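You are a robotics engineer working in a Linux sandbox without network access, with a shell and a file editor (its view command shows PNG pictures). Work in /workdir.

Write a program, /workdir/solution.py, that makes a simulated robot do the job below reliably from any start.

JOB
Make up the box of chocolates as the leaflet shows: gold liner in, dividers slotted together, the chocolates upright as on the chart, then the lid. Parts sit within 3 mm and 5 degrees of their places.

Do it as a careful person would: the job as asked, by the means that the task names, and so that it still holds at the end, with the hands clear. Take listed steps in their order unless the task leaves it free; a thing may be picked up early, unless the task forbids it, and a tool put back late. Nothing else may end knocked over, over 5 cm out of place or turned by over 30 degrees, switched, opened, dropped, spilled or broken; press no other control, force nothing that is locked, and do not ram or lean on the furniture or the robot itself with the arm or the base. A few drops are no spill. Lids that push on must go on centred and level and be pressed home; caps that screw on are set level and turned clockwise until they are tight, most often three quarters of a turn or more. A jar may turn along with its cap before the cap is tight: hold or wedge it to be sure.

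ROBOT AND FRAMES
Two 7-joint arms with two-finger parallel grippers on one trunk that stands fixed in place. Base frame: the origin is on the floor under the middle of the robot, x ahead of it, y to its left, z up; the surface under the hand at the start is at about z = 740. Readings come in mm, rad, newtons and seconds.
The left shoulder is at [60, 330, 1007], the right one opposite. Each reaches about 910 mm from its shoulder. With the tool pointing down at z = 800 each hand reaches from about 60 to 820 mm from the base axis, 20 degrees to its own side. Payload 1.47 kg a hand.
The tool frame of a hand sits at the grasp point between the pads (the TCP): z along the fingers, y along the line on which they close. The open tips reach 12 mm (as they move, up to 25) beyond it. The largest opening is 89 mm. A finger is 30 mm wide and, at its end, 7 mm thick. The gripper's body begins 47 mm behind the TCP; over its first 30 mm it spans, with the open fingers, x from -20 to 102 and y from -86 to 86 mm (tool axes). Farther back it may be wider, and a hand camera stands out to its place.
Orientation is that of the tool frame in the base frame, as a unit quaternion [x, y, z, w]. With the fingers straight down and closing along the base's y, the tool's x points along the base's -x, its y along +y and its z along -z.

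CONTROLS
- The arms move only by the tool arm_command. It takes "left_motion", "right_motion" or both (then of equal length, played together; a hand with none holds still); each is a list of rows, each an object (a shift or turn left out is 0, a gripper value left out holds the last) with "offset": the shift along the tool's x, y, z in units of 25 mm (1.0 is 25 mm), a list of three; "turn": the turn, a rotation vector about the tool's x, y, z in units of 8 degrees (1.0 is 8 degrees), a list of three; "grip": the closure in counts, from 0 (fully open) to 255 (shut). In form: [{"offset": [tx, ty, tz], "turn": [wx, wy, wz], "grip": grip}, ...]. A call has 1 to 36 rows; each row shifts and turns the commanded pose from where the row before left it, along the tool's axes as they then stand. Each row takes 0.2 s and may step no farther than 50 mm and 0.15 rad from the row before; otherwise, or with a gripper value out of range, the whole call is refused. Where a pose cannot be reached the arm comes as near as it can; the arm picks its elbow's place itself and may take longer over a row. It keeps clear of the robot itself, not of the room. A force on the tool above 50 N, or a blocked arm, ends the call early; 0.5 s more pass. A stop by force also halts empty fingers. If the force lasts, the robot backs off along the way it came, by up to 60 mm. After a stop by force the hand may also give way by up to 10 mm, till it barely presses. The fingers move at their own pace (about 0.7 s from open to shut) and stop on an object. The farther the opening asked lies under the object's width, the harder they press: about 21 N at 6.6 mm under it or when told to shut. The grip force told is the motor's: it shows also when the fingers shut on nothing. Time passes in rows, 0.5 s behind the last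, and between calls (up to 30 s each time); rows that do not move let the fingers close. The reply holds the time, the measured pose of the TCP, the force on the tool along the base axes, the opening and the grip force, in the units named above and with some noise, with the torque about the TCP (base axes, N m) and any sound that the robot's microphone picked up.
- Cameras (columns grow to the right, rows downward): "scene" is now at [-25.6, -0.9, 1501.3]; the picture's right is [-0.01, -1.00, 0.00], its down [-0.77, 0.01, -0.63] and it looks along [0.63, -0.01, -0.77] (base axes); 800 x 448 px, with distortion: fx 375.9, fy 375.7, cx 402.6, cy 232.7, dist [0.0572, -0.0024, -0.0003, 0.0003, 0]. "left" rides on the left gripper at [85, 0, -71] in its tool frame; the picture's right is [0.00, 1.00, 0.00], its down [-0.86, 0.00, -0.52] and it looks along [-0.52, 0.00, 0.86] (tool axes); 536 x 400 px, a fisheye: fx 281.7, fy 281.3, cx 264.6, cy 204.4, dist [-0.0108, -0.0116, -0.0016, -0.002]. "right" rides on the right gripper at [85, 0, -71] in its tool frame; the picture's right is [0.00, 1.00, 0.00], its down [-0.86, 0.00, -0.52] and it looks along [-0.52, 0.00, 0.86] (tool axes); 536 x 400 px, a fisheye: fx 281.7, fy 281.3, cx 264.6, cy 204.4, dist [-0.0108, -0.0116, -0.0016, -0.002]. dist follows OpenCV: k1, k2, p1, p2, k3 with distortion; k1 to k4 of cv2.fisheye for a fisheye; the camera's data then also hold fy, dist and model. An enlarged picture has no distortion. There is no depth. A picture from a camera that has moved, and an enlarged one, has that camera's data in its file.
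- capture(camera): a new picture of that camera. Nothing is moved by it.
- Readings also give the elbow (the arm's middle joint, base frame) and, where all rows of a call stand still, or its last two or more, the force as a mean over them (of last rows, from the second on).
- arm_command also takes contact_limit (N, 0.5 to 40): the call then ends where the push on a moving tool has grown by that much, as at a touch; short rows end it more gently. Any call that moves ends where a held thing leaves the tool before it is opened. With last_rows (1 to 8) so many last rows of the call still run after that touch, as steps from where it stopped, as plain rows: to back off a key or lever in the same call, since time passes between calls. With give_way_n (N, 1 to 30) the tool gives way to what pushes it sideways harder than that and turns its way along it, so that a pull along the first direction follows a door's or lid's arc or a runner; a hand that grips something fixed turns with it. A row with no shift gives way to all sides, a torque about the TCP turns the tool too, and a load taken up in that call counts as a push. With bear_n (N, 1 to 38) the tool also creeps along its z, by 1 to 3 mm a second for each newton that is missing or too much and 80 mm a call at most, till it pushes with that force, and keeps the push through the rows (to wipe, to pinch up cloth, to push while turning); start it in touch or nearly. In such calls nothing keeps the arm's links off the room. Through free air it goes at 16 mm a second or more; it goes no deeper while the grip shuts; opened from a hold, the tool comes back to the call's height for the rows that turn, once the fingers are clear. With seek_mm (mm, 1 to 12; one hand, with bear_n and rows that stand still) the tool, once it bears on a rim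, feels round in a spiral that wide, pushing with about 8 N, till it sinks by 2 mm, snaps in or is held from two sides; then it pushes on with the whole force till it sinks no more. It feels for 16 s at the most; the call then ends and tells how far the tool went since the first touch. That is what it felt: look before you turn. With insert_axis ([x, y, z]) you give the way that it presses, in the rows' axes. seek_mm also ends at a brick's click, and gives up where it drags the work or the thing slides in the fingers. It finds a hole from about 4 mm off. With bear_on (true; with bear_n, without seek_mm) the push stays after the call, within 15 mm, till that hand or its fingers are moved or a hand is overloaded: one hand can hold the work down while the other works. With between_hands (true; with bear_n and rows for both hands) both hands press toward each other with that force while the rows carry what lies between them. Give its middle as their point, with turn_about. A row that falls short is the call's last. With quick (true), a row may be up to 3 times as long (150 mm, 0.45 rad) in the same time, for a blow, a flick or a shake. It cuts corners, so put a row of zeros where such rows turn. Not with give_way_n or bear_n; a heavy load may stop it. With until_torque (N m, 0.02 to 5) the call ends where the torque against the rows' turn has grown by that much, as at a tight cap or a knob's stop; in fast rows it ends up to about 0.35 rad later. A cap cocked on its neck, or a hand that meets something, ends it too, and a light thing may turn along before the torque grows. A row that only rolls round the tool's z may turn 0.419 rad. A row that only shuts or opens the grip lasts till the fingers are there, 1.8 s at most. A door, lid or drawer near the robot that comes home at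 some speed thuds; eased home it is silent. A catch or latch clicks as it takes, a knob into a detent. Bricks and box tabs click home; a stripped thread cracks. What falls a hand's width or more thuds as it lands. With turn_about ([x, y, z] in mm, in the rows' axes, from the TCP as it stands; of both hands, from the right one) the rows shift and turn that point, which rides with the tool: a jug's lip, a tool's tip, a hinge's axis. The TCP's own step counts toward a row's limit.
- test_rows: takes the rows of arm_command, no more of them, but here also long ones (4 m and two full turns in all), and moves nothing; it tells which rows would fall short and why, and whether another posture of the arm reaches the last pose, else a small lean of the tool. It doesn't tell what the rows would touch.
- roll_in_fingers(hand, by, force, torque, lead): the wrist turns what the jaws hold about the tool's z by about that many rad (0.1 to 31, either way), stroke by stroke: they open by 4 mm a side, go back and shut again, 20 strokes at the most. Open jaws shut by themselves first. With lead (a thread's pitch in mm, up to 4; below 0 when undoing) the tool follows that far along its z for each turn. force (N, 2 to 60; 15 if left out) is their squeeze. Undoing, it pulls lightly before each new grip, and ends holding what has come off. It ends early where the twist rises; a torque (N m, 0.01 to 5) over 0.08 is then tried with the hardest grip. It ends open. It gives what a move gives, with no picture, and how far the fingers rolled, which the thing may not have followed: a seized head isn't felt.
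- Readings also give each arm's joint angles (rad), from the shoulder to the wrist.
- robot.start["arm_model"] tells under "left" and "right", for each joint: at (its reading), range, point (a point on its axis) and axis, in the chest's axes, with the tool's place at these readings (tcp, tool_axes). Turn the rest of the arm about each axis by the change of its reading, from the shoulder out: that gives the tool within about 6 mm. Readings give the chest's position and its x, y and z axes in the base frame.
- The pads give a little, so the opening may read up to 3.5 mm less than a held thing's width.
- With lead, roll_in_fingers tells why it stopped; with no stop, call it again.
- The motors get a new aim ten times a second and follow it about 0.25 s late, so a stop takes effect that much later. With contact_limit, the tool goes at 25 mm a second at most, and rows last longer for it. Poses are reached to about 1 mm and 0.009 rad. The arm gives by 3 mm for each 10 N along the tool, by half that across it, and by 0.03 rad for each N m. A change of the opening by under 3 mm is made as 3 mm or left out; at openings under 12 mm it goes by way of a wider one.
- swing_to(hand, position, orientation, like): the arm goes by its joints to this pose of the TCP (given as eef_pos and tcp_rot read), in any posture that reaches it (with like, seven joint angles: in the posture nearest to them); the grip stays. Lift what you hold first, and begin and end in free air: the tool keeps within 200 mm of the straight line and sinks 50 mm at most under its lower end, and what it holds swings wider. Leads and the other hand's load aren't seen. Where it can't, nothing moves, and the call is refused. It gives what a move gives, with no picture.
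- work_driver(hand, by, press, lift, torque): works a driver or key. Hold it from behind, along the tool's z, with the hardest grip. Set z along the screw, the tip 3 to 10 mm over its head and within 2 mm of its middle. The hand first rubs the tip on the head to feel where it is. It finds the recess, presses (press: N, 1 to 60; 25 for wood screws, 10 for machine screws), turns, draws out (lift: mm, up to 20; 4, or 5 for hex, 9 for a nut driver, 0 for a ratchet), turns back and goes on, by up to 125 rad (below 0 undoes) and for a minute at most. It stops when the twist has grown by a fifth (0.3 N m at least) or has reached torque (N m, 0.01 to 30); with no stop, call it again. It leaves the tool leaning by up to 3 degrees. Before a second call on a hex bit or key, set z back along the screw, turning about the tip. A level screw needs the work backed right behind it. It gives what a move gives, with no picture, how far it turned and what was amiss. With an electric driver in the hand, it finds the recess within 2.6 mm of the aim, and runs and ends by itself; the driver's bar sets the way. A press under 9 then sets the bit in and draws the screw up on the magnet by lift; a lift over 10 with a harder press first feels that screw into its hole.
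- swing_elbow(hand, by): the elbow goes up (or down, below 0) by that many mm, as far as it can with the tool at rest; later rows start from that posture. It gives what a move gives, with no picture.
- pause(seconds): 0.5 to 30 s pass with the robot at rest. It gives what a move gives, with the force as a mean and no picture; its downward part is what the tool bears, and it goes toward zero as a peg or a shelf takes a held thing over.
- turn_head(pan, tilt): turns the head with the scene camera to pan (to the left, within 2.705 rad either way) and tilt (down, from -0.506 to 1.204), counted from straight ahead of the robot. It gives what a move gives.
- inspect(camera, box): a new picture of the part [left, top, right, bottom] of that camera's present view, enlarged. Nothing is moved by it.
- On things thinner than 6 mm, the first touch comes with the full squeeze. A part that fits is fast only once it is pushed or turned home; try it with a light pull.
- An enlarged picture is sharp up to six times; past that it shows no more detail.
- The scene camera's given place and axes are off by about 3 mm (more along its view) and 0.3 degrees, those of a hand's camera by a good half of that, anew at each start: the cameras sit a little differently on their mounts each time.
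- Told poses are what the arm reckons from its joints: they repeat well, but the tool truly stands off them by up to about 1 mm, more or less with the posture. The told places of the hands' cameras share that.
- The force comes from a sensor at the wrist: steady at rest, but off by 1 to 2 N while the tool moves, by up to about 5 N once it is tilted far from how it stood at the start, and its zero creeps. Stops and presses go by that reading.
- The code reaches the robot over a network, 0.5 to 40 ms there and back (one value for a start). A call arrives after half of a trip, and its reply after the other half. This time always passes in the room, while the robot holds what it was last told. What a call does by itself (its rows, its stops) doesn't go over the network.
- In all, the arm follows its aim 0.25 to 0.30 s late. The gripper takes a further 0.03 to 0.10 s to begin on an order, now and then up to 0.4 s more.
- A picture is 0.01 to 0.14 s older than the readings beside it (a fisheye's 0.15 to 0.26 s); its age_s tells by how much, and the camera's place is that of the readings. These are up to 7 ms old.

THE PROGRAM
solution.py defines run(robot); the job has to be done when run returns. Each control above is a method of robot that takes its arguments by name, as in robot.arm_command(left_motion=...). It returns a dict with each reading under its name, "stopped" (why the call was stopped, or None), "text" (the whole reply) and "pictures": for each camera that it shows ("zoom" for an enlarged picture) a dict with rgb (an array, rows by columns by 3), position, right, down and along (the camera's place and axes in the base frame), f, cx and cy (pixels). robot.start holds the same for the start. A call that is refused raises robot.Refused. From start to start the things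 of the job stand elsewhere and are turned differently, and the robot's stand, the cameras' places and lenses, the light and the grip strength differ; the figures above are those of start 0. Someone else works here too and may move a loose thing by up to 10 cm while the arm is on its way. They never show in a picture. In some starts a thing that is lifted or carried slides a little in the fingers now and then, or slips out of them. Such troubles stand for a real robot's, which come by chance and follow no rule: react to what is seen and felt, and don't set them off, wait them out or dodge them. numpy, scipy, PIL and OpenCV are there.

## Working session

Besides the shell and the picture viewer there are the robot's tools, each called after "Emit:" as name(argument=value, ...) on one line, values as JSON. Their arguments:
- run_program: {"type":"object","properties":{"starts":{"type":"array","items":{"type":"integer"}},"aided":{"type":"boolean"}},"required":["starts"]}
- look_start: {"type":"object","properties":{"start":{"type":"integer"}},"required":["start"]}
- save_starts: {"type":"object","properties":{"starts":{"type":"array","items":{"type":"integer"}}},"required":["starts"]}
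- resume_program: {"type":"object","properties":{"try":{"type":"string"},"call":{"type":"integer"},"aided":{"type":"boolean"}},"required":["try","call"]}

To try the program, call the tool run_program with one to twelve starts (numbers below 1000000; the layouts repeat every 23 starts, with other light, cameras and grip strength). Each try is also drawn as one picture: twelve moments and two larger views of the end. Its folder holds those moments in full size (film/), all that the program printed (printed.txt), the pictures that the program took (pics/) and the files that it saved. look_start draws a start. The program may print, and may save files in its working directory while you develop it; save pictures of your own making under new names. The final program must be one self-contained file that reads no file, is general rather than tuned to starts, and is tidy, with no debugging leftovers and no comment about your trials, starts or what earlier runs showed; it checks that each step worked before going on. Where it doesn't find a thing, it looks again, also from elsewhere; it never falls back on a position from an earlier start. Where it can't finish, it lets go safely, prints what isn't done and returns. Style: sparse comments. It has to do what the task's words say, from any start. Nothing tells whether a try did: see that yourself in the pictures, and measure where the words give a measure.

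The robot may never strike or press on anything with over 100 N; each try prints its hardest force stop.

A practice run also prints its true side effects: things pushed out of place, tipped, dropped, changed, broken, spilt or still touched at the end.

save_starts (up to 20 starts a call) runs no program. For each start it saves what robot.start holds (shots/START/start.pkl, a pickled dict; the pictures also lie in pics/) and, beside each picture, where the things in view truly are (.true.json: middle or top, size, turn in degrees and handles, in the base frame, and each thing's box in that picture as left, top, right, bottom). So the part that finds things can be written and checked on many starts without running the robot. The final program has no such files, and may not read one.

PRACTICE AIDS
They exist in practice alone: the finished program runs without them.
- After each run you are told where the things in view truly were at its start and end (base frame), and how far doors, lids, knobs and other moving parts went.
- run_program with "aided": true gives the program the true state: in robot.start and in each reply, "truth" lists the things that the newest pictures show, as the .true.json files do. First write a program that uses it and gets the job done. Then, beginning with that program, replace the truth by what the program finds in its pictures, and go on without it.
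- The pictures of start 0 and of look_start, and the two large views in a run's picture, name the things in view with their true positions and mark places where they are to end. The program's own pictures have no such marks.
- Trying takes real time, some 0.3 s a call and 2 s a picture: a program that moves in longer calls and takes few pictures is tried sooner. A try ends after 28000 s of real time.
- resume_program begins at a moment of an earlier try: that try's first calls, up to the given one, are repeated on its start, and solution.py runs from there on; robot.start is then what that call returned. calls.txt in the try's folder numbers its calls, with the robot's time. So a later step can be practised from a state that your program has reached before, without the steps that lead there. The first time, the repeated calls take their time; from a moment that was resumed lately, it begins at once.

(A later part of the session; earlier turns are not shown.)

View /workdir/dev/m1.png

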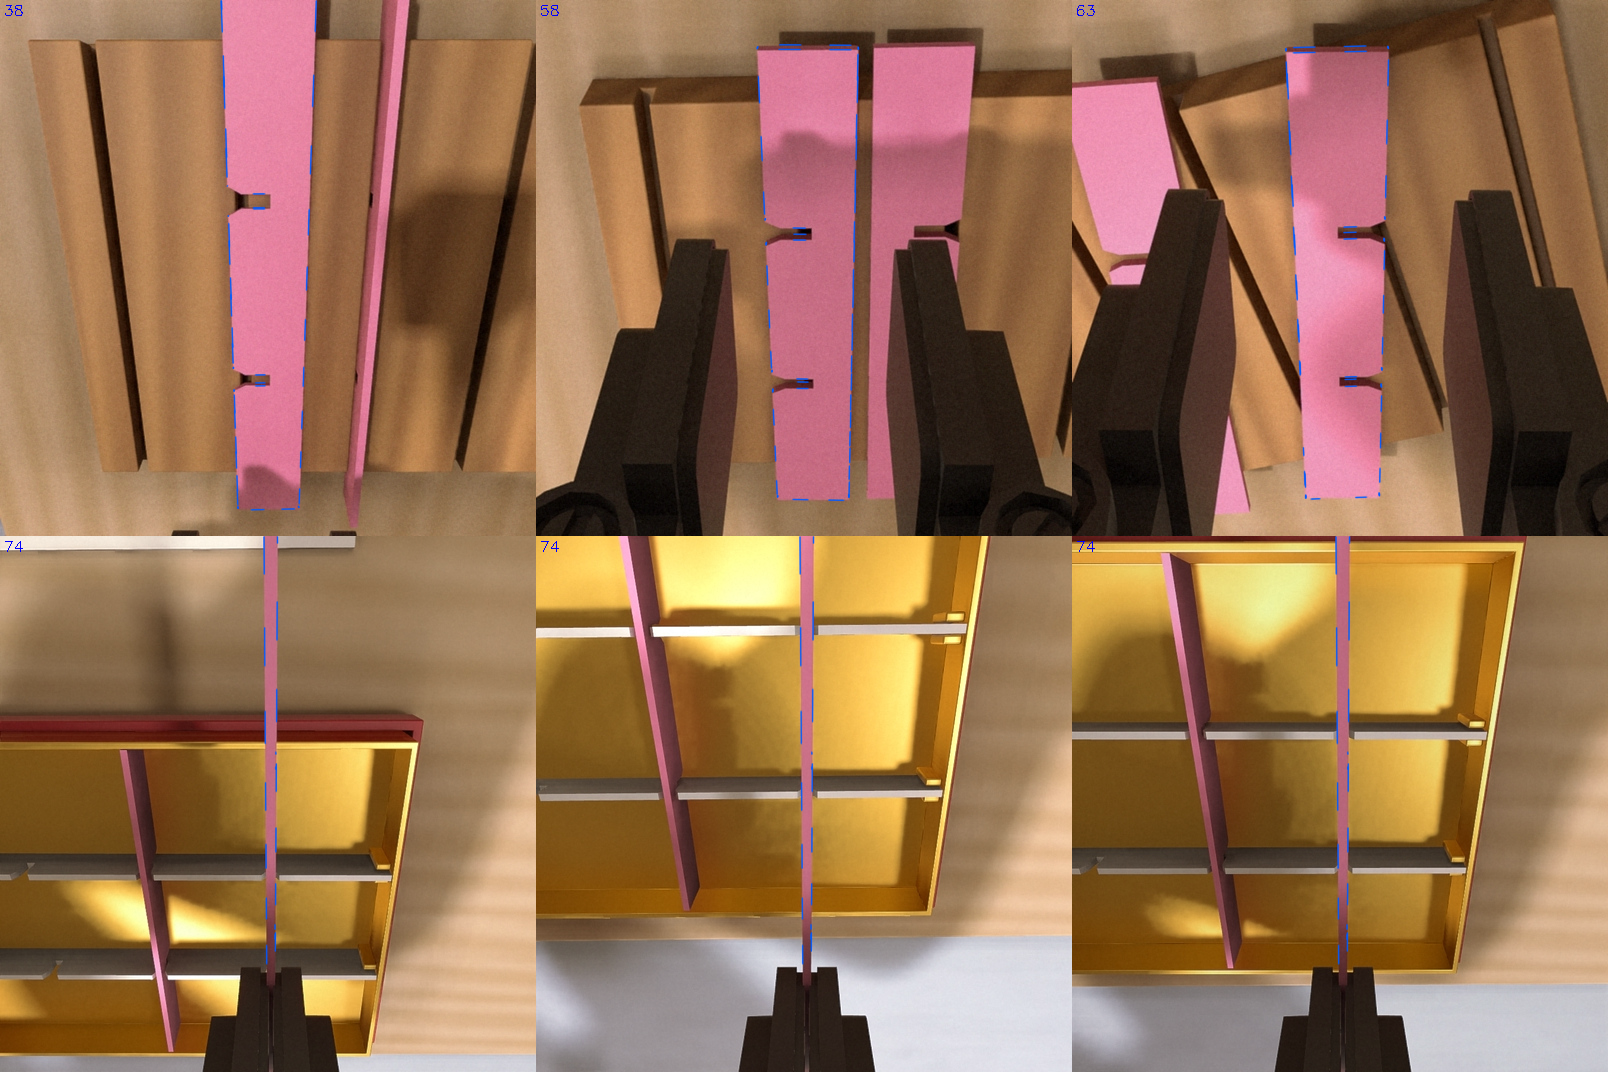

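```bash
cd /workdir; wc -l src/*.py dev/hook.py; cat mk.sh
```

```text
   173 src/a_geom.py
   193 src/b_fit.py
   111 src/b_parts.py
   170 src/b_sweet.py
   186 src/b_table.py
   182 src/c_arm.py
    96 src/d_grasp.py
   351 src/e_place.py
   473 src/f_job.py
   113 dev/hook.py
  2048 total
#!/bin/bash
cd /workdir; cat src/*.py dev/hook.py "$@" > solution.py; python3 -c "import ast;ast.parse(open('solution.py').read())"
```

```bash
cd /workdir; cat src/a_geom.py src/b_fit.py
```

```text
"""Makes up the box of chocolates: liner, dividers, chocolates as on the chart, lid."""
import contextlib
import functools

import cv2
import numpy as np
from scipy import ndimage, optimize
from scipy.spatial.transform import Rotation

HANDS = ('left', 'right')
X, Y, Z = np.eye(3)
RANDOM = np.random.default_rng(1)


class Trouble(Exception):
    """A step that did not come off."""


# ---------------------------------------------------------------- geometry

def unit(v):
    v = np.asarray(v, float)
    return v / np.maximum(np.linalg.norm(v, axis=-1, keepdims=True), 1e-12)


def pose(p=(0, 0, 0), turn=(0, 0, 0)):
    """A 4 x 4 pose from a place and a rotation vector or matrix."""
    T = np.eye(4)
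    turn = np.array(turn, float)
    T[:3, :3] = turn if turn.ndim == 2 else cv2.Rodrigues(turn)[0]
    T[:3, 3] = p
    return T


def inv(T):
    return np.linalg.inv(T)


def apply(T, points):
    return np.asarray(points, float) @ T[:3, :3].T + T[:3, 3]


def shifted(T, by):
    return pose(by) @ T


def turned(T, turn, about):
    return pose(about, turn) @ pose(-np.asarray(about, float)) @ T


def rotvec(T):
    return Rotation.from_matrix(T[:3, :3]).as_rotvec()


def gap(A, B):
    """Distance (mm) and angle (rad) between two poses."""
    return np.linalg.norm(A[:3, 3] - B[:3, 3]), np.linalg.norm(rotvec(inv(A) @ B))


def yaw_of(T):
    return np.arctan2(T[1, 0], T[0, 0])


def angle(a, b):
    return np.arccos(np.clip(unit(a) @ unit(b), -1, 1))


def heading(yaw):
    return np.array([np.cos(yaw), np.sin(yaw), 0.0])


def corners(lo, hi):
    return np.array([[x, y, z] for x in (lo[0], hi[0]) for y in (lo[1], hi[1]) for z in (lo[2], hi[2])], float)


HALF_TURN = pose(turn=np.pi * Z)
DOWN = pose(turn=np.pi * Y)


# ---------------------------------------------------------------- shapes

class Shape:
    """Blocks (low and high corner) that make up a thing, and the edges that show on it."""

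    def __init__(self, blocks, edges=(), colour=None, piece=12.0):
        self.blocks = np.array(blocks, float)
        self.lo, self.hi = self.blocks[:, 0].min(0), self.blocks[:, 1].max(0)
        self.corners = corners(self.lo, self.hi)
        self.edges, self.colour = np.array(edges, float).reshape(-1, 2, 3), colour
        points = []
        for a, b in self.edges:
            count = max(1, round(np.linalg.norm(b - a) / piece))
            points += [a + np.outer((i + np.linspace(0.14, 0.86, 8)) / count, b - a) for i in range(count)]
        self.points = np.array(points)

    def hit(self, T, origin, rays, grow=0.0):
        """How far along each ray the thing begins."""
        o = apply(inv(T), origin)
        d = (rays @ T[:3, :3])[..., None, :]
        d = np.where(abs(d) < 1e-9, 1e-9, d)
        a, b = (self.blocks[:, 0] - grow - o) / d, (self.blocks[:, 1] + grow - o) / d
        near, far = np.minimum(a, b).max(-1), np.maximum(a, b).min(-1)
        return np.where((near < far) & (near > 0), near, np.inf).min(-1)

    def distance(self, T, points):
        p = apply(inv(T), points)[..., None, :]
        d = np.maximum(self.blocks[:, 0] - p, p - self.blocks[:, 1])
        return (np.linalg.norm(np.maximum(d, 0), axis=-1) + np.minimum(d.max(-1), 0)).min(-1)


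def ring(a, b, z):
    c = [(-a, -b, z), (a, -b, z), (a, b, z), (-a, b, z)]
    return [(c[i], c[(i + 1) % 4]) for i in range(4)]


def tray(length, width, height, wall, floor):
    a, b = length / 2, width / 2
    blocks = [((-a, -b, 0), (a, b, floor)),
              ((-a, -b, 0), (a, wall - b, height)), ((-a, b - wall, 0), (a, b, height)),
              ((-a, -b, 0), (wall - a, b, height)), ((a - wall, -b, 0), (a, b, height))]
    return blocks, (ring(a, b, height) + ring(a - wall, b - wall, height)
                    + ring(a, b, 0) + ring(a - wall, b - wall, floor))


def slab(lo, hi):
    c = corners(lo, hi)
    return [(lo, hi)], [(c[i], c[i | k]) for i in range(8) for k in (1, 2, 4) if not i & k]


def skin(blocks, spacing):
    """Points on the faces of blocks."""
    points = []
    for lo, hi in np.array(blocks, float):
        grid = np.stack(np.meshgrid(*[np.linspace(a, b, int((b - a) / spacing) + 2) for a, b in zip(lo, hi)]), -1)
        points.append(grid[((grid == lo) | (grid == hi)).any(-1)])
    return np.vstack(points)


def tip_reach(opening):
    """How far the finger tips lie beyond the TCP."""
    return np.sqrt(55 ** 2 - (opening / 2 - 9.2) ** 2) - 29.5


def gripper(opening):
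    w, t = opening / 2, tip_reach(opening)
    blocks = [((-22, -52 - w / 2, -80), (22, 52 + w / 2, -43)), ((-40, -46, -150), (40, 46, -66))]
    for s in (-1, 1):
        for x, y0, y1, z0, z1 in ((16, w, w + 7, t - 45, t), (14, w, w + 13, t - 45, t - 17),
                                  (18, w + 2, w + 20, t - 60, t - 42), (18, w / 2 + 2, w / 2 + 32, -60, t - 52)):
            blocks.append(((-x, min(s * y0, s * y1), z0), (x, max(s * y0, s * y1), z1)))
    return Shape(blocks)


@functools.cache
def hand_points(opening):
    """Points all over the hand, with its camera and wrist; all but the fingers are drawn a little large."""
    w = opening / 2
    body = [((-25, -62 - 0.6 * w, -82), (25, 62 + 0.6 * w, -40)), ((20, -36, -115), (107, 36, -44)),
            ((-46, -50, -290), (46, 50, -66))]
    return np.vstack([skin(gripper(opening).blocks[2:], 4.0), skin(body, 8.0)])


def finger_tips(opening):
    """The fingers' ends with the edges that make their outline in the hand's camera."""
    w, t = opening / 2, tip_reach(opening)
    blocks, edges = [], []
    for s in (-1, 1):
        for x0, x1, y0, y1, z in ((-14.6, 15, w, w + 2, t - 2.7), (-15, 15.8, w + 2, w + 7, t - 3.8)):
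            blocks.append(((x0, min(s * y0, s * y1), t - 45), (x1, max(s * y0, s * y1), z)))
        edges += [((12, s * w, t - 2.7), (-12, s * w, t - 2.7)), ((-14.6, s * w, t - 5.7), (-14.6, s * w, t - 35)),
                  ((15.8, s * (w + 7), t - 5), (15.8, s * (w + 7), t - 16)),
                  ((15.8, s * (w + 2.8), t - 3.8), (15.8, s * (w + 6.4), t - 3.8))]
    return Shape(blocks, edges, colour=(-0.33, -0.33, -0.33), piece=5.0)


# ---------------------------------------------------------------- pictures

def lens(cam, local):
    """Pixels of points given in the camera's axes, with the lens's distortion."""
    x, y, z = np.moveaxis(local, -1, 0)
    k = cam['dist']
    if cam['model'] == 'fisheye':
        r = np.maximum(np.hypot(x, y), 1e-9)
        t = np.arctan2(r, z)
        g = t * (1 + k[0] * t ** 2 + k[1] * t ** 4 + k[2] * t ** 6 + k[3] * t ** 8) / r
    else:
        r2 = (x * x + y * y) / z ** 2
        g = (1 + k[0] * r2 + k[1] * r2 ** 2) / z
    return np.stack([cam['f'] * g * x + cam['cx'], cam['fy'] * g * y + cam['cy']], -1)


def camera_pose(cam):
    u, _, v = np.linalg.svd(np.stack([cam['right'], cam['down'], cam['along']], 1))
    return pose(cam['position'], u @ v)


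class View:
    """An enlarged (undistorted) picture; screens are the shapes and poses of what the hand has before it."""

    def __init__(self, picture, T, screens=()):
        self.rgb = picture['rgb'].astype(np.float32)
        self.f, self.centre = picture['f'], np.array([picture['cx'], picture['cy']])
        self.size = np.array(self.rgb.shape[1::-1])
        self.T, self.screens = T, screens

    @property
    def place(self):
        return self.T[:3, 3]

    def move(self, change):
        self.T, self.screens = change @ self.T, [(shape, change @ T) for shape, T in self.screens]

    def local(self, points):
        return (np.asarray(points, float) - self.place) @ self.T[:3, :3]

    def project(self, points):
        p = self.local(points)
        return self.f * p[..., :2] / np.maximum(p[..., 2:], 1.0) + self.centre

    def rays(self, uv):
        d = (np.asarray(uv, float) - self.centre) / self.f
        return np.concatenate([d, np.ones_like(d[..., :1])], -1) @ self.T[:3, :3].T

    def at_height(self, uv, z):
        d = self.rays(uv)
        return self.place + d * (z - self.place[2]) / d[..., 2:]

    def inside(self, uv, margin=3):
        return ((uv > margin) & (uv < self.size - 1 - margin)).all(-1)

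    def hidden(self, points, grow=2.0):
        covered = np.zeros(np.shape(points)[:-1], bool)
        for shape, T in self.screens:
            covered |= shape.hit(T, self.place, points - self.place, grow) < 1
        return covered

    def sample(self, uv, image=None):
        image = self.rgb if image is None else image
        grid = np.asarray(uv, np.float32).reshape(-1, uv.shape[-2], 2)
        out = cv2.remap(image, grid, None, cv2.INTER_LINEAR, borderMode=cv2.BORDER_REPLICATE)
        return out.reshape(uv.shape[:-1] + image.shape[2:])


def tint(rgb, colour):
    """How strongly a colour tends to that of a material; the light's colour only adds a constant."""
    return np.log(rgb + 12) @ np.array(colour, np.float32)


# ---------------------------------------------------------------- fitting a shape's edges to pictures

class Edges:
    """The contrast across each visible piece of a shape's edges, and how a change of pose moves the piece."""

    def __init__(self, view, shape, T, pivot, others, reach):
        points = apply(T, shape.points)
        uv = view.project(points)
        rays = points - view.place
        seen = view.inside(uv) & (shape.hit(T, view.place, rays, -0.12) > 0.999) & ~view.hidden(points, 1.0 + reach / 3)
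        for other, place, margin in others:
            seen &= other.hit(place, view.place, rays, margin) > 0.999
        run = uv[:, -1] - uv[:, 0]
        keep = (seen.sum(1) >= 5) & (np.linalg.norm(run, axis=1) > 2)
        self.count = int(keep.sum())
        if not self.count:
            return
        uv, seen = uv[keep], seen[keep]
        normal = unit(run[keep] @ [[0, 1], [-1, 0]])
        mid = (points[keep] * seen[..., None]).sum(1) / seen.sum(1)[:, None]
        self.uv = view.project(mid)
        slope = np.stack([((view.project(mid + 0.01 * d) - self.uv) * normal).sum(1) for d in pivot[:3, :3].T], 1) / 0.01
        self.scale = np.linalg.norm(slope, axis=1)
        slope /= self.scale[:, None]
        self.jacobian = np.hstack([slope, np.cross(apply(inv(pivot), mid), slope)])
        self.step = reach / 30
        offsets = np.arange(-30, 31) * self.step
        across = uv[:, :, None] + (self.scale[:, None] * offsets)[:, None, :, None] * normal[:, None, None]
        pixel = 1 / np.median(self.scale)
        blur = max(0.6, 0.7 * self.step / pixel)
        profile = view.sample(across, cv2.GaussianBlur(view.rgb, (0, 0), blur))
        profile = (profile * seen[..., None, None]).sum(1) / seen.sum(1)[:, None, None]
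        width = 2.5 * np.hypot(blur, 0.7) / (self.scale[:, None] * self.step)
        self.contrast = np.linalg.norm(np.gradient(profile, axis=1), axis=2) * width / (profile.mean((1, 2))[:, None] + 30)
        sides = [np.isfinite(shape.hit(T, view.place, view.rays(self.uv + s * normal * self.scale[:, None])))
                 for s in (-0.3, 0.3)]
        outline = sides[1].astype(int) - sides[0]
        rise = np.gradient(tint(profile, shape.colour), axis=1) * width * outline[:, None]
        self.score = self.contrast / (self.contrast + 0.2) + (1 + 2 * (reach > 7)) * rise / (abs(rise) + 0.3)

    def nearest(self, spread):
        """Offset (mm) and strength of the picture's edge beside each piece."""
        c = self.contrast
        peak = (c[:, 1:-1] > c[:, :-2]) & (c[:, 1:-1] >= c[:, 2:])
        weight = peak * c[:, 1:-1] * np.exp(-0.5 * (np.arange(-29, 30) * self.step / spread) ** 2)
        i, rows = weight.argmax(1) + 1, np.arange(self.count)
        a, b, d = c[rows, i - 1], c[rows, i], c[rows, i + 1]
        offset = (i - 30 + np.clip(0.5 * (a - d) / np.minimum(a - 2 * b + d, -1e-9), -1, 1)) * self.step
        return offset, np.where(weight.max(1) > 0, b / (b + 0.15), 0)


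def search(found, spread, size, count=1200):
    """The change of pose that scores best, from ever tighter samples round the best so far."""
    score, jacobian = np.vstack([e.score for e in found]), np.vstack([e.jacobian for e in found])
    step, rows = found[0].step, np.arange(len(score))
    tries = RANDOM.normal(size=(2 * count, 6)) * spread * 1.2
    for width, keep in ((0.45, 80), (0.3, 50), (0.2, 25), (0.12, 10), (0.07, 1)):
        width *= size
        soft = ndimage.grey_dilation(score, structure=-0.3 * (np.arange(-8, 9)[None] * step / width) ** 2)
        at = np.clip(tries @ jacobian.T / step + 30, 0, 59.999)
        low = at.astype(int)
        value = (soft[rows, low] * (1 + low - at) + soft[rows, low + 1] * (at - low)).sum(1)
        best = tries[np.argsort(0.25 * ((tries / spread) ** 2).sum(1) - value)[:keep]]
        shape = np.linalg.cholesky(np.linalg.inv(jacobian.T @ jacobian / len(rows) / width ** 2 * 6 + np.diag(spread ** -2)))
        tries = np.vstack([best, RANDOM.choice(best, count) + RANDOM.normal(size=(count, 6)) * RANDOM.random((count, 1)) @ shape.T])
    return best[0]


def fit(views, shape, start, spread, others=(), pivot=None):
    """Fits a shape's pose. spread: how unsure its place (mm) and turn (rad) are, in its own frame or the pivot's.
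    Returns the pose and the share of its edges that the pictures bear out."""
    first = pivot = start if pivot is None else pivot
    offset = inv(pivot) @ start
    loose = spread = np.array(spread, float)
    levers = np.append(np.ones(3), [np.linalg.norm(np.cross(apply(offset, shape.corners), d), axis=1).max() for d in (X, Y, Z)])

    def edges(reach):
        found = [Edges(view, shape, pivot @ offset, pivot, others, reach) for view in views]
        return [e for e in found if e.count]

    while True:
        size = (loose * levers).max()
        found = edges(max(3.5 * size, 2.0))
        if sum(e.count for e in found) < 4:
            return start, 0.0
        change = search(found, loose, size)
        pivot = pivot @ pose(change[:3], change[3:])
        if size < 0.6:
            break
        loose = np.minimum(loose, 0.42 * size / levers)
    for near in (0.45, 0.3, 0.3):
        found = edges(1.5)
        if not found:
            return start, 0.0
        jacobian = np.vstack([e.jacobian for e in found])
        noise = np.concatenate([np.maximum(0.12, 0.4 / e.scale) for e in found])
        aside, strength = np.hstack([e.nearest(np.maximum(near, 1 / np.median(e.scale))) for e in found])
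        moved = inv(first) @ pivot
        moved = np.concatenate([moved[:3, 3], rotvec(moved)])
        change = np.zeros(6)
        for _ in range(5):
            miss = (aside - jacobian @ change) / noise
            weight = strength / (1 + miss ** 2 / 2) ** 2 / noise ** 2 / 2
            change = np.linalg.solve((jacobian.T * weight) @ jacobian + np.diag(spread ** -2),
                                     jacobian.T @ (weight * aside) - moved / spread ** 2)
        pivot = pivot @ pose(change[:3], change[3:])
    return pivot @ offset, float(np.mean((abs(miss) < 3) & (strength > 0.3)))


def sure_fit(views, shape, start, spread, others=(), pivot=None):
    """The same, tried again from farther afield as long as the result is doubtful."""
    T, quality = fit(views, shape, start, spread, others, pivot)
    for wider in (2, 3, 3, 5):
        if quality < 0.92:
            again = fit(views, shape, start, np.multiply(spread, wider), others, pivot)[0]
            again = fit(views, shape, again, spread, others, None if pivot is None else again @ inv(start) @ pivot)
            T, quality = again if again[1] > quality + 0.03 else (T, quality)
    return T, quality
```

```bash
cd /workdir; cat src/b_parts.py src/b_sweet.py
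```

```text
# ---------------------------------------------------------------- the parts

RED, GOLD, PINK, WHITE, WOOD = (1, -1, 0), (-1, 1.25, -0.25), (0.6, -1, 0.4), (-0.5, 0, 0.5), (1.2, 0.5, -1.7)
OVER = pose(18 * Z, np.pi * X)


def divider(length, slots, colour, flip=False):
    """A strip with slots in its top or (flip) bottom edge. Its short edges count thrice: they alone place it lengthwise."""
    half = length / 2
    blocks, edges = [((-half, -1, 0), (half, 1, 9))], ring(half, 1, 0)
    edges += [((x, y, 0), (x, y, 18)) for x in (-half, half) for y in (-1, 1)]
    edges += [((x + side, y, 9), (x + side, y, 15)) for x in slots for side in (-1.5, 1.5) for y in (-1, 1)]
    for a, b in np.reshape([-half, *np.add.outer(slots, [-1.5, 1.5]).ravel(), half], (-1, 2)):
        blocks.append(((a, -1, 9), (b, 1, 15)))
        a, b = a + 1.5 * (a > -half), b - 1.5 * (b < half)
        blocks.append(((a, -1, 15), (b, 1, 18)))
        edges += [np.add(edge, (a + b) / 2 * X) for edge in ring((b - a) / 2, 1, 18)]
    edges += 2 * [(p, q) for p, q in edges if p[1] != q[1]]
    T = OVER if flip else np.eye(4)
    shape = Shape(np.sort(apply(T, blocks), 1), apply(T, edges), colour)
    shape.slots = apply(T, [(x, 0, z) for x in slots for z in (12, 14, 16)])
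    return shape


def liner():
    blocks, edges = tray(170, 128, 20.7, 1.72, 2.1)
    for x in (-80.8, 80.8):
        for y in (-23.5, -18.5, 18.5, 23.5):
            blocks.append(((x - 2.5, y - 1, 0), (x + 2.5, y + 1, 18)))
            edges += [np.add(edge, (x, y, 0)) for edge in ring(2.5, 1, 18)]
    return Shape(blocks, edges, GOLD)


def lid():
    blocks, edges = slab((-89, -68, 0), (89, 68, 21))
    for s in (-1, 1):
        for side in (-7, 7):
            edges += [((s * 35, side, 21.1), (s * 88, side, 21.1)), ((side, s * 12, 21.1), (side, s * 67, 21.1))]
    return Shape(blocks + [((-31, -9.5, 21), (31, 9.5, 39))], edges, RED)


BOX, LINER, LID = Shape(*tray(178, 135.8, 13.8, 2.76, 3.6), RED), liner(), lid()
LONG, SHORT = divider(165, (-42, 0, 42), WHITE), divider(123, (-21, 21), PINK, True)
BOARD = Shape(*slab((-170, -430, 0), (170, 430, 8)), WOOD, piece=24)
RACK, LEAFLET = Shape([((-46, -52, -5), (46, 112, 7))]), Shape([((0, -218, 0), (8, 218, 303))])
CHART = Shape([((-93, -67, -2), (93, 67, 0))])
SWEET = Shape([((-a, -b, -10.5), (a, b, 11.5)) for a, b in ((13.5, 6), (11, 11), (6, 13.5))])

TABLE, CELL = 740.0, 2.0
MAP = np.stack(np.meshgrid(np.arange(200, 1100, CELL), np.arange(-660, 660, CELL), [756.0], indexing='ij'), -1)[:, :, 0]


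def cells(points):
    index = np.rint((np.asarray(points)[..., :2] - MAP[0, 0, :2]) / CELL).astype(int)
    return tuple(np.moveaxis(np.clip(index, 0, np.array(MAP.shape[:2]) - 1), -1, 0))


class Thing:
    def __init__(self, shape, T, name=''):
        self.shape, self.pose, self.name = shape, T, name

    @property
    def place(self):
        return self.pose[:3, 3]

    @property
    def middle(self):
        return apply(self.pose, (self.shape.lo + self.shape.hi) / 2)

    @property
    def tilt(self):
        return angle(self.pose[:3, 2], Z)

    def outline(self, grow=0.0):
        return apply(self.pose, corners(self.shape.lo - grow, self.shape.hi + grow))

    def top(self):
        """A map of the thing's height."""
        heights = np.zeros(MAP.shape[:2])
        i, j = cells(self.outline(1.0))
        part = np.s_[i.min():i.max() + 1, j.min():j.max() + 1]
        sky = self.place + 1e6 * Z
        heights[part] = np.maximum(sky[2] - 0.3 - self.shape.hit(self.pose, sky, unit(MAP[part] - sky), 0.3), 0)
        return heights


def fit_strip(views, shape, line, others, taken):
    """Fits a divider that stands, leans or lies near the x axis of `line`, but not at the places taken by others,
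    and tells its long edges apart by the slots."""
    fits = []
    for roll, rise in 10 * [(0, 9), (np.pi / 2, 1), (0.8, 7), (-0.8, 7)]:
        T = line @ pose(RANDOM.normal(size=3) * [4, 7, 4] + rise * Z, roll * X)
        T = fit(views, shape, T @ pose(-9 * Z), [5, 4, 4, 0.3, 0.05, 0.05], others, T)[0]
        T, quality = fit(views, shape, T, [3, 1, 1, 0.1, 0.01, 0.01], others, T @ pose(9 * Z))
        fits.append((T, quality * all(abs(apply(inv(place) @ T, 9 * Z) - 9 * Z)[1:].max() > 4 or angle(T[:3, 0], place[:3, 0]) % 3 > 0.14
                                      for place in taken)))

    def slotted(T):
        contrast = 0.0
        for view in views:
            points = apply(T, shape.slots + 5 * X * [[[-1]], [[0]], [[1]]])
            left, slot, right = np.log(view.sample(view.project(points)) + 12)
            seen = view.inside(view.project(points[1])) & ~view.hidden(points[1])
            contrast += seen @ np.minimum(*[np.linalg.norm(slot - side, axis=1) for side in (left, right)])
        return contrast

    T = max(fits, key=lambda result: result[1])[0]
    T = max((T, T @ OVER), key=slotted)
    return fit(views, shape, T, [2, 0.5, 0.5, 0.05, 0.005, 0.005], others, T @ pose(9 * Z))


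# ---------------------------------------------------------------- the pose and kind of a chocolate

# Colours as (log red/green, log green/blue, log brightness beside its surroundings), with their spreads.
BROWN, CREAM = ((0.27, 0.25, -0.72), (0.11, 0.12, 0.36)), ((0.13, 0.25, 0.15), (0.08, 0.11, 0.3))
GLARE = ((0.13, 0.11, -0.25), (0.07, 0.07, 0.3))
DOMES = {'raspberry': (((1.15, 0.03, 0.0), (0.27, 0.14, 0.4)), 0.1), 'white': (CREAM, 0.0),
         'green tea': (((-0.1, 0.75, -0.1), (0.11, 0.17, 0.4)), 0.0), 'dark': (BROWN, 0.3),
         'gold foil': (((0.3, 1.0, 0.0), (0.11, 0.24, 0.5)), 0.05),
         'strawberry': (((0.52, -0.06, 0.1), (0.13, 0.13, 0.35)), 0.2)}
KINDS = list(DOMES)
HEIGHT = 21.0
FAINT_EDGE, RARE_COLOUR = 0.06, 0.4


def hues(rgb):
    light = np.log(rgb + 12)
    return np.stack([light[..., 0] - light[..., 1], light[..., 1] - light[..., 2], light.max(-1)], -1)


def density(colours, middle, spread):
    return np.exp(-0.5 * (((colours - np.float32(middle)) / np.float32(spread)) ** 2).sum(-1)) / (15.75 * np.prod(spread))


def density_like(colours, samples):
    """How common each colour is among the samples, or among these in shadow."""
    cell = np.array([0.028, 0.028, 0.12])
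    counts = np.zeros((72, 72, 32))
    index = np.clip((colours.reshape(-1, 3) + [0.4, 0.5, 2.4]) / cell, 0, np.array(counts.shape) - 1)
    for shade, share in ((0, 0.6), (3, 0.27), (5, 0.13)):
        at = np.maximum(np.rint(index[samples.ravel()]).astype(int) - [0, 0, shade], 0)
        np.add.at(counts, tuple(at.T), share / max(len(at), 1) / cell.prod())
    return ndimage.map_coordinates(ndimage.gaussian_filter(counts, 1.0), index.T, order=1).reshape(samples.shape)


@functools.cache
def outlines(depth):
    """For each angle (3 degrees apart) between a chocolate's axis and the way to the camera, as complex numbers:
    its whole outline, that of the part in front (dome or cup), and where the second stands apart from the first."""
    circle = np.exp(2j * np.pi * np.arange(40) / 40)
    cup = [(11.5, -10.5), (14.0, 1.1)]
    dome = [(12.85 * np.cos(a), 2.5 + 7.8 * np.sin(a)) for a in np.radians(np.arange(-10, 90, 10))]

    def hull(rings, a):
        r, z = np.array(rings).T[..., None]
        x, y = r * circle.real, r * circle.imag
        p = (x * np.cos(a) + z * np.sin(a) + 1j * y) * depth / (depth + x * np.sin(a) - z * np.cos(a))
        p = p.ravel()[cv2.convexHull(np.float32([p.real.ravel(), p.imag.ravel()]).T.copy(), returnPoints=False)[:, 0]]
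        p = np.append(p, p[0])
        way = np.append(0, np.cumsum(abs(np.diff(p))))
        return np.interp(np.linspace(0, way[-1], 48, endpoint=False), way, p)

    angles = np.radians(np.arange(0, 181, 3))
    whole = np.array([hull(cup + dome, a) for a in angles])
    front = np.array([hull(dome if a < np.pi / 2 else cup, a) for a in angles])
    side = unit_complex(np.roll(whole, -1, 1) - whole)[:, None]
    inside = ((front[:, :, None] - whole[:, None]) * side.conj()).imag.min(2)
    return whole, front, np.clip(inside / 1.5, 0, 1)


def unit_complex(z):
    return z / np.maximum(abs(z), 1e-9)


class Patch:
    """The part of a picture round a chocolate, seen straight on, with its edges and colours."""
    PIXEL, SIZE = 0.4, 140

    def __init__(self, view, centre):
        self.place, self.depth = view.place, np.linalg.norm(centre - view.place)
        along = unit(centre - view.place)
        right = unit(np.cross(view.T[:3, 1], along))
        self.axes = np.stack([right, np.cross(along, right), along], 1)
        grid = (np.arange(self.SIZE) - (self.SIZE - 1) / 2) * self.PIXEL
        points = centre + grid[None, :, None] * right + grid[:, None, None] * self.axes[:, 1]
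        uv = view.project(points)
        scale = view.f / self.depth
        rgb = view.sample(uv, cv2.GaussianBlur(view.rgb, (0, 0), max(0.5, 0.2 * scale)))
        seen = view.inside(uv, 0) & ~np.kron(view.hidden(points[1::4, 1::4], 1.0), np.ones((4, 4), bool))
        colours, radius = hues(rgb), np.hypot(grid[:, None], grid)
        self.share = view.inside(uv, 0)[radius < 16].mean()
        around = seen & (abs(radius - 23) < 4)
        colours[..., 2] -= np.median(colours[around, 2]) if around.any() else 5.0
        cream = density(colours, *CREAM)
        brown = density(colours, *BROWN)
        parts = [brown, 0.75 * brown + 0.25 * density(colours, *GLARE)]
        parts += [density(colours, *colour) * (1 - trim) + cream * trim for colour, trim in DOMES.values()]
        gy, gx = np.gradient(cv2.GaussianBlur(np.log(rgb + 12), (0, 0), 1.0), axis=(0, 1))
        steep = (gx * gx + gy * gy).sum(-1)
        weight = seen / (steep + (FAINT_EDGE * min(1.0, 0.3 * scale + 0.2)) ** 2)
        self.lines = np.float32(np.stack([(gx * gx - gy * gy).sum(-1) * weight, 2 * (gx * gy).sum(-1) * weight, seen], -1))
        ground = np.minimum(density_like(colours, around), 20)[..., None]
        odds = np.log((np.stack(parts, -1) + RARE_COLOUR) / (ground + RARE_COLOUR))
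        odds[..., 2 + KINDS.index('dark')] += 2.5 * (np.minimum(steep * weight, 0.8) - 0.45)
        self.sums = np.float32(np.cumsum(odds * seen[..., None], 1) - odds * seen[..., None] / 2) * self.PIXEL
        self.outlines = outlines(round(1.1 ** round(np.log(self.depth) / np.log(1.1))))

    def blur(self, mm):
        self.maps = [cv2.GaussianBlur(self.lines, (0, 0), mm / self.PIXEL) * np.float32([1 + mm, 1 + mm, 1]),
                     self.sums[..., :4].copy(), self.sums[..., 4:].copy()]

    def trace(self, line):
        """Along a closed line: how well each piece lies on an edge, and the sums of the odds within it."""
        step = (np.roll(line, -1, 1) - np.roll(line, 1, 1)) / 2
        uv = np.float32(np.stack([line.real, line.imag], -1) / self.PIXEL + (self.SIZE - 1) / 2)
        lines, *sums = [cv2.remap(m, uv, None, cv2.INTER_LINEAR, borderMode=cv2.BORDER_REPLICATE) for m in self.maps]
        across = -step ** 2 / abs(step)
        on = across.real * lines[..., 0] + across.imag * lines[..., 1] - 0.3 * abs(step) * lines[..., 2]
        return on, np.einsum('ij,ijk->ik', step.imag, np.concatenate(sums, -1))

    def score(self, centres, axes):
        """For each pose: how well it lies on the edges, and how well the colours suit each kind."""
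        c, a = (centres - self.place) @ self.axes, axes @ self.axes
        facing = -(a * unit(c)).sum(1)
        a = a + facing[:, None] * unit(c)
        index = np.rint(np.degrees(np.arccos(np.clip(facing, -1, 1))) / 3).astype(int)
        turn, middle = [(v * self.depth / c[:, 2])[:, None] for v in (unit_complex(a[:, 0] + 1j * a[:, 1]), c[:, 0] + 1j * c[:, 1])]
        whole, front, apart = (table[index] for table in self.outlines)
        (outer, whole), (inner, front) = self.trace(middle + turn * whole), self.trace(middle + turn * front)
        colour = np.where(index[:, None] < 30, front[:, 2:] + (whole - front)[:, :1], front[:, 1:2] + (whole - front)[:, 2:])
        return (outer.sum(1) + (inner * apart).sum(1)) / 90, colour / 600


class Chocolate(Thing):
    def __init__(self, centre, axis=Z, kind=None, quality=0.0):
        super().__init__(SWEET, pose(centre, unit(np.cross(Z, axis) + 1e-9 * X) * angle(Z, axis)), 'chocolate')
        self.kind, self.quality = kind, quality


def fit_chocolate(views, centre, spread, axis=None, lean=0.2, count=700):
    """Fits a chocolate near centre (spread: mm along x, y, z); with no axis given it may lie any way."""
    patches = [Patch(view, centre) for view in views if view.inside(view.project(centre), -15 * view.f / view.local(centre)[2])]
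    if not patches:
        return Chocolate(centre)
    shown = max(sum(patch.share for patch in patches), 0.8)
    spread = np.array(spread, float)
    centres = centre + RANDOM.normal(size=(2 * count, 3)) * spread
    if axis is None:
        axes = unit(RANDOM.normal(size=centres.shape) + 3 * Z * (RANDOM.random((2 * count, 1)) < 0.3))
    else:
        axes = unit(axis + lean * RANDOM.normal(size=centres.shape))
    for blur, keep in ((1.5, 60), (1.1, 40), (0.8, 25), (0.5, 15), (0.35, 10), (0.3, 6), (0.3, 1)):
        for patch in patches:
            patch.blur(blur)
        edge, colour = (np.sum(v, 0) / shown for v in zip(*[patch.score(centres, axes) for patch in patches]))
        value = 3 * edge + colour.max(1)
        prior = 0.02 * (((centres - centre) / spread) ** 2).sum(1)
        if axis is not None:
            prior += 0.04 * (1 - axes @ axis) / lean ** 2
        best = np.argsort(prior - value)[:keep]
        if keep > 1:
            parents = np.concatenate([best, RANDOM.choice(best, count)])
            noise = RANDOM.normal(size=(2, len(parents), 3)) * RANDOM.random((len(parents), 1)) * blur
            noise[:, :keep] = 0
            centres = centres[parents] + noise[0] * np.minimum(spread, [1.5, 1.5, 2.5])
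            axes = unit(axes[parents] + noise[1] * min(lean, 0.25) * 1.5)
    i = best[0]
    second, first = np.sort(colour[i])[-2:]
    return Chocolate(centres[i], axes[i], KINDS[colour[i].argmax()] if first - second > 0.15 else None, value[i])


def distinct(fits, least, eye):
    """The good fits, without those that lie in line with a better one as seen from the eye."""
    found = []
    for sweet in sorted(fits, key=lambda sweet: -sweet.quality):
        sight = unit(sweet.place - eye)
        if sweet.quality > least and all(np.linalg.norm(np.cross(other.place - eye, sight)) > 19 for other in found):
            found.append(sweet)
    return found
```

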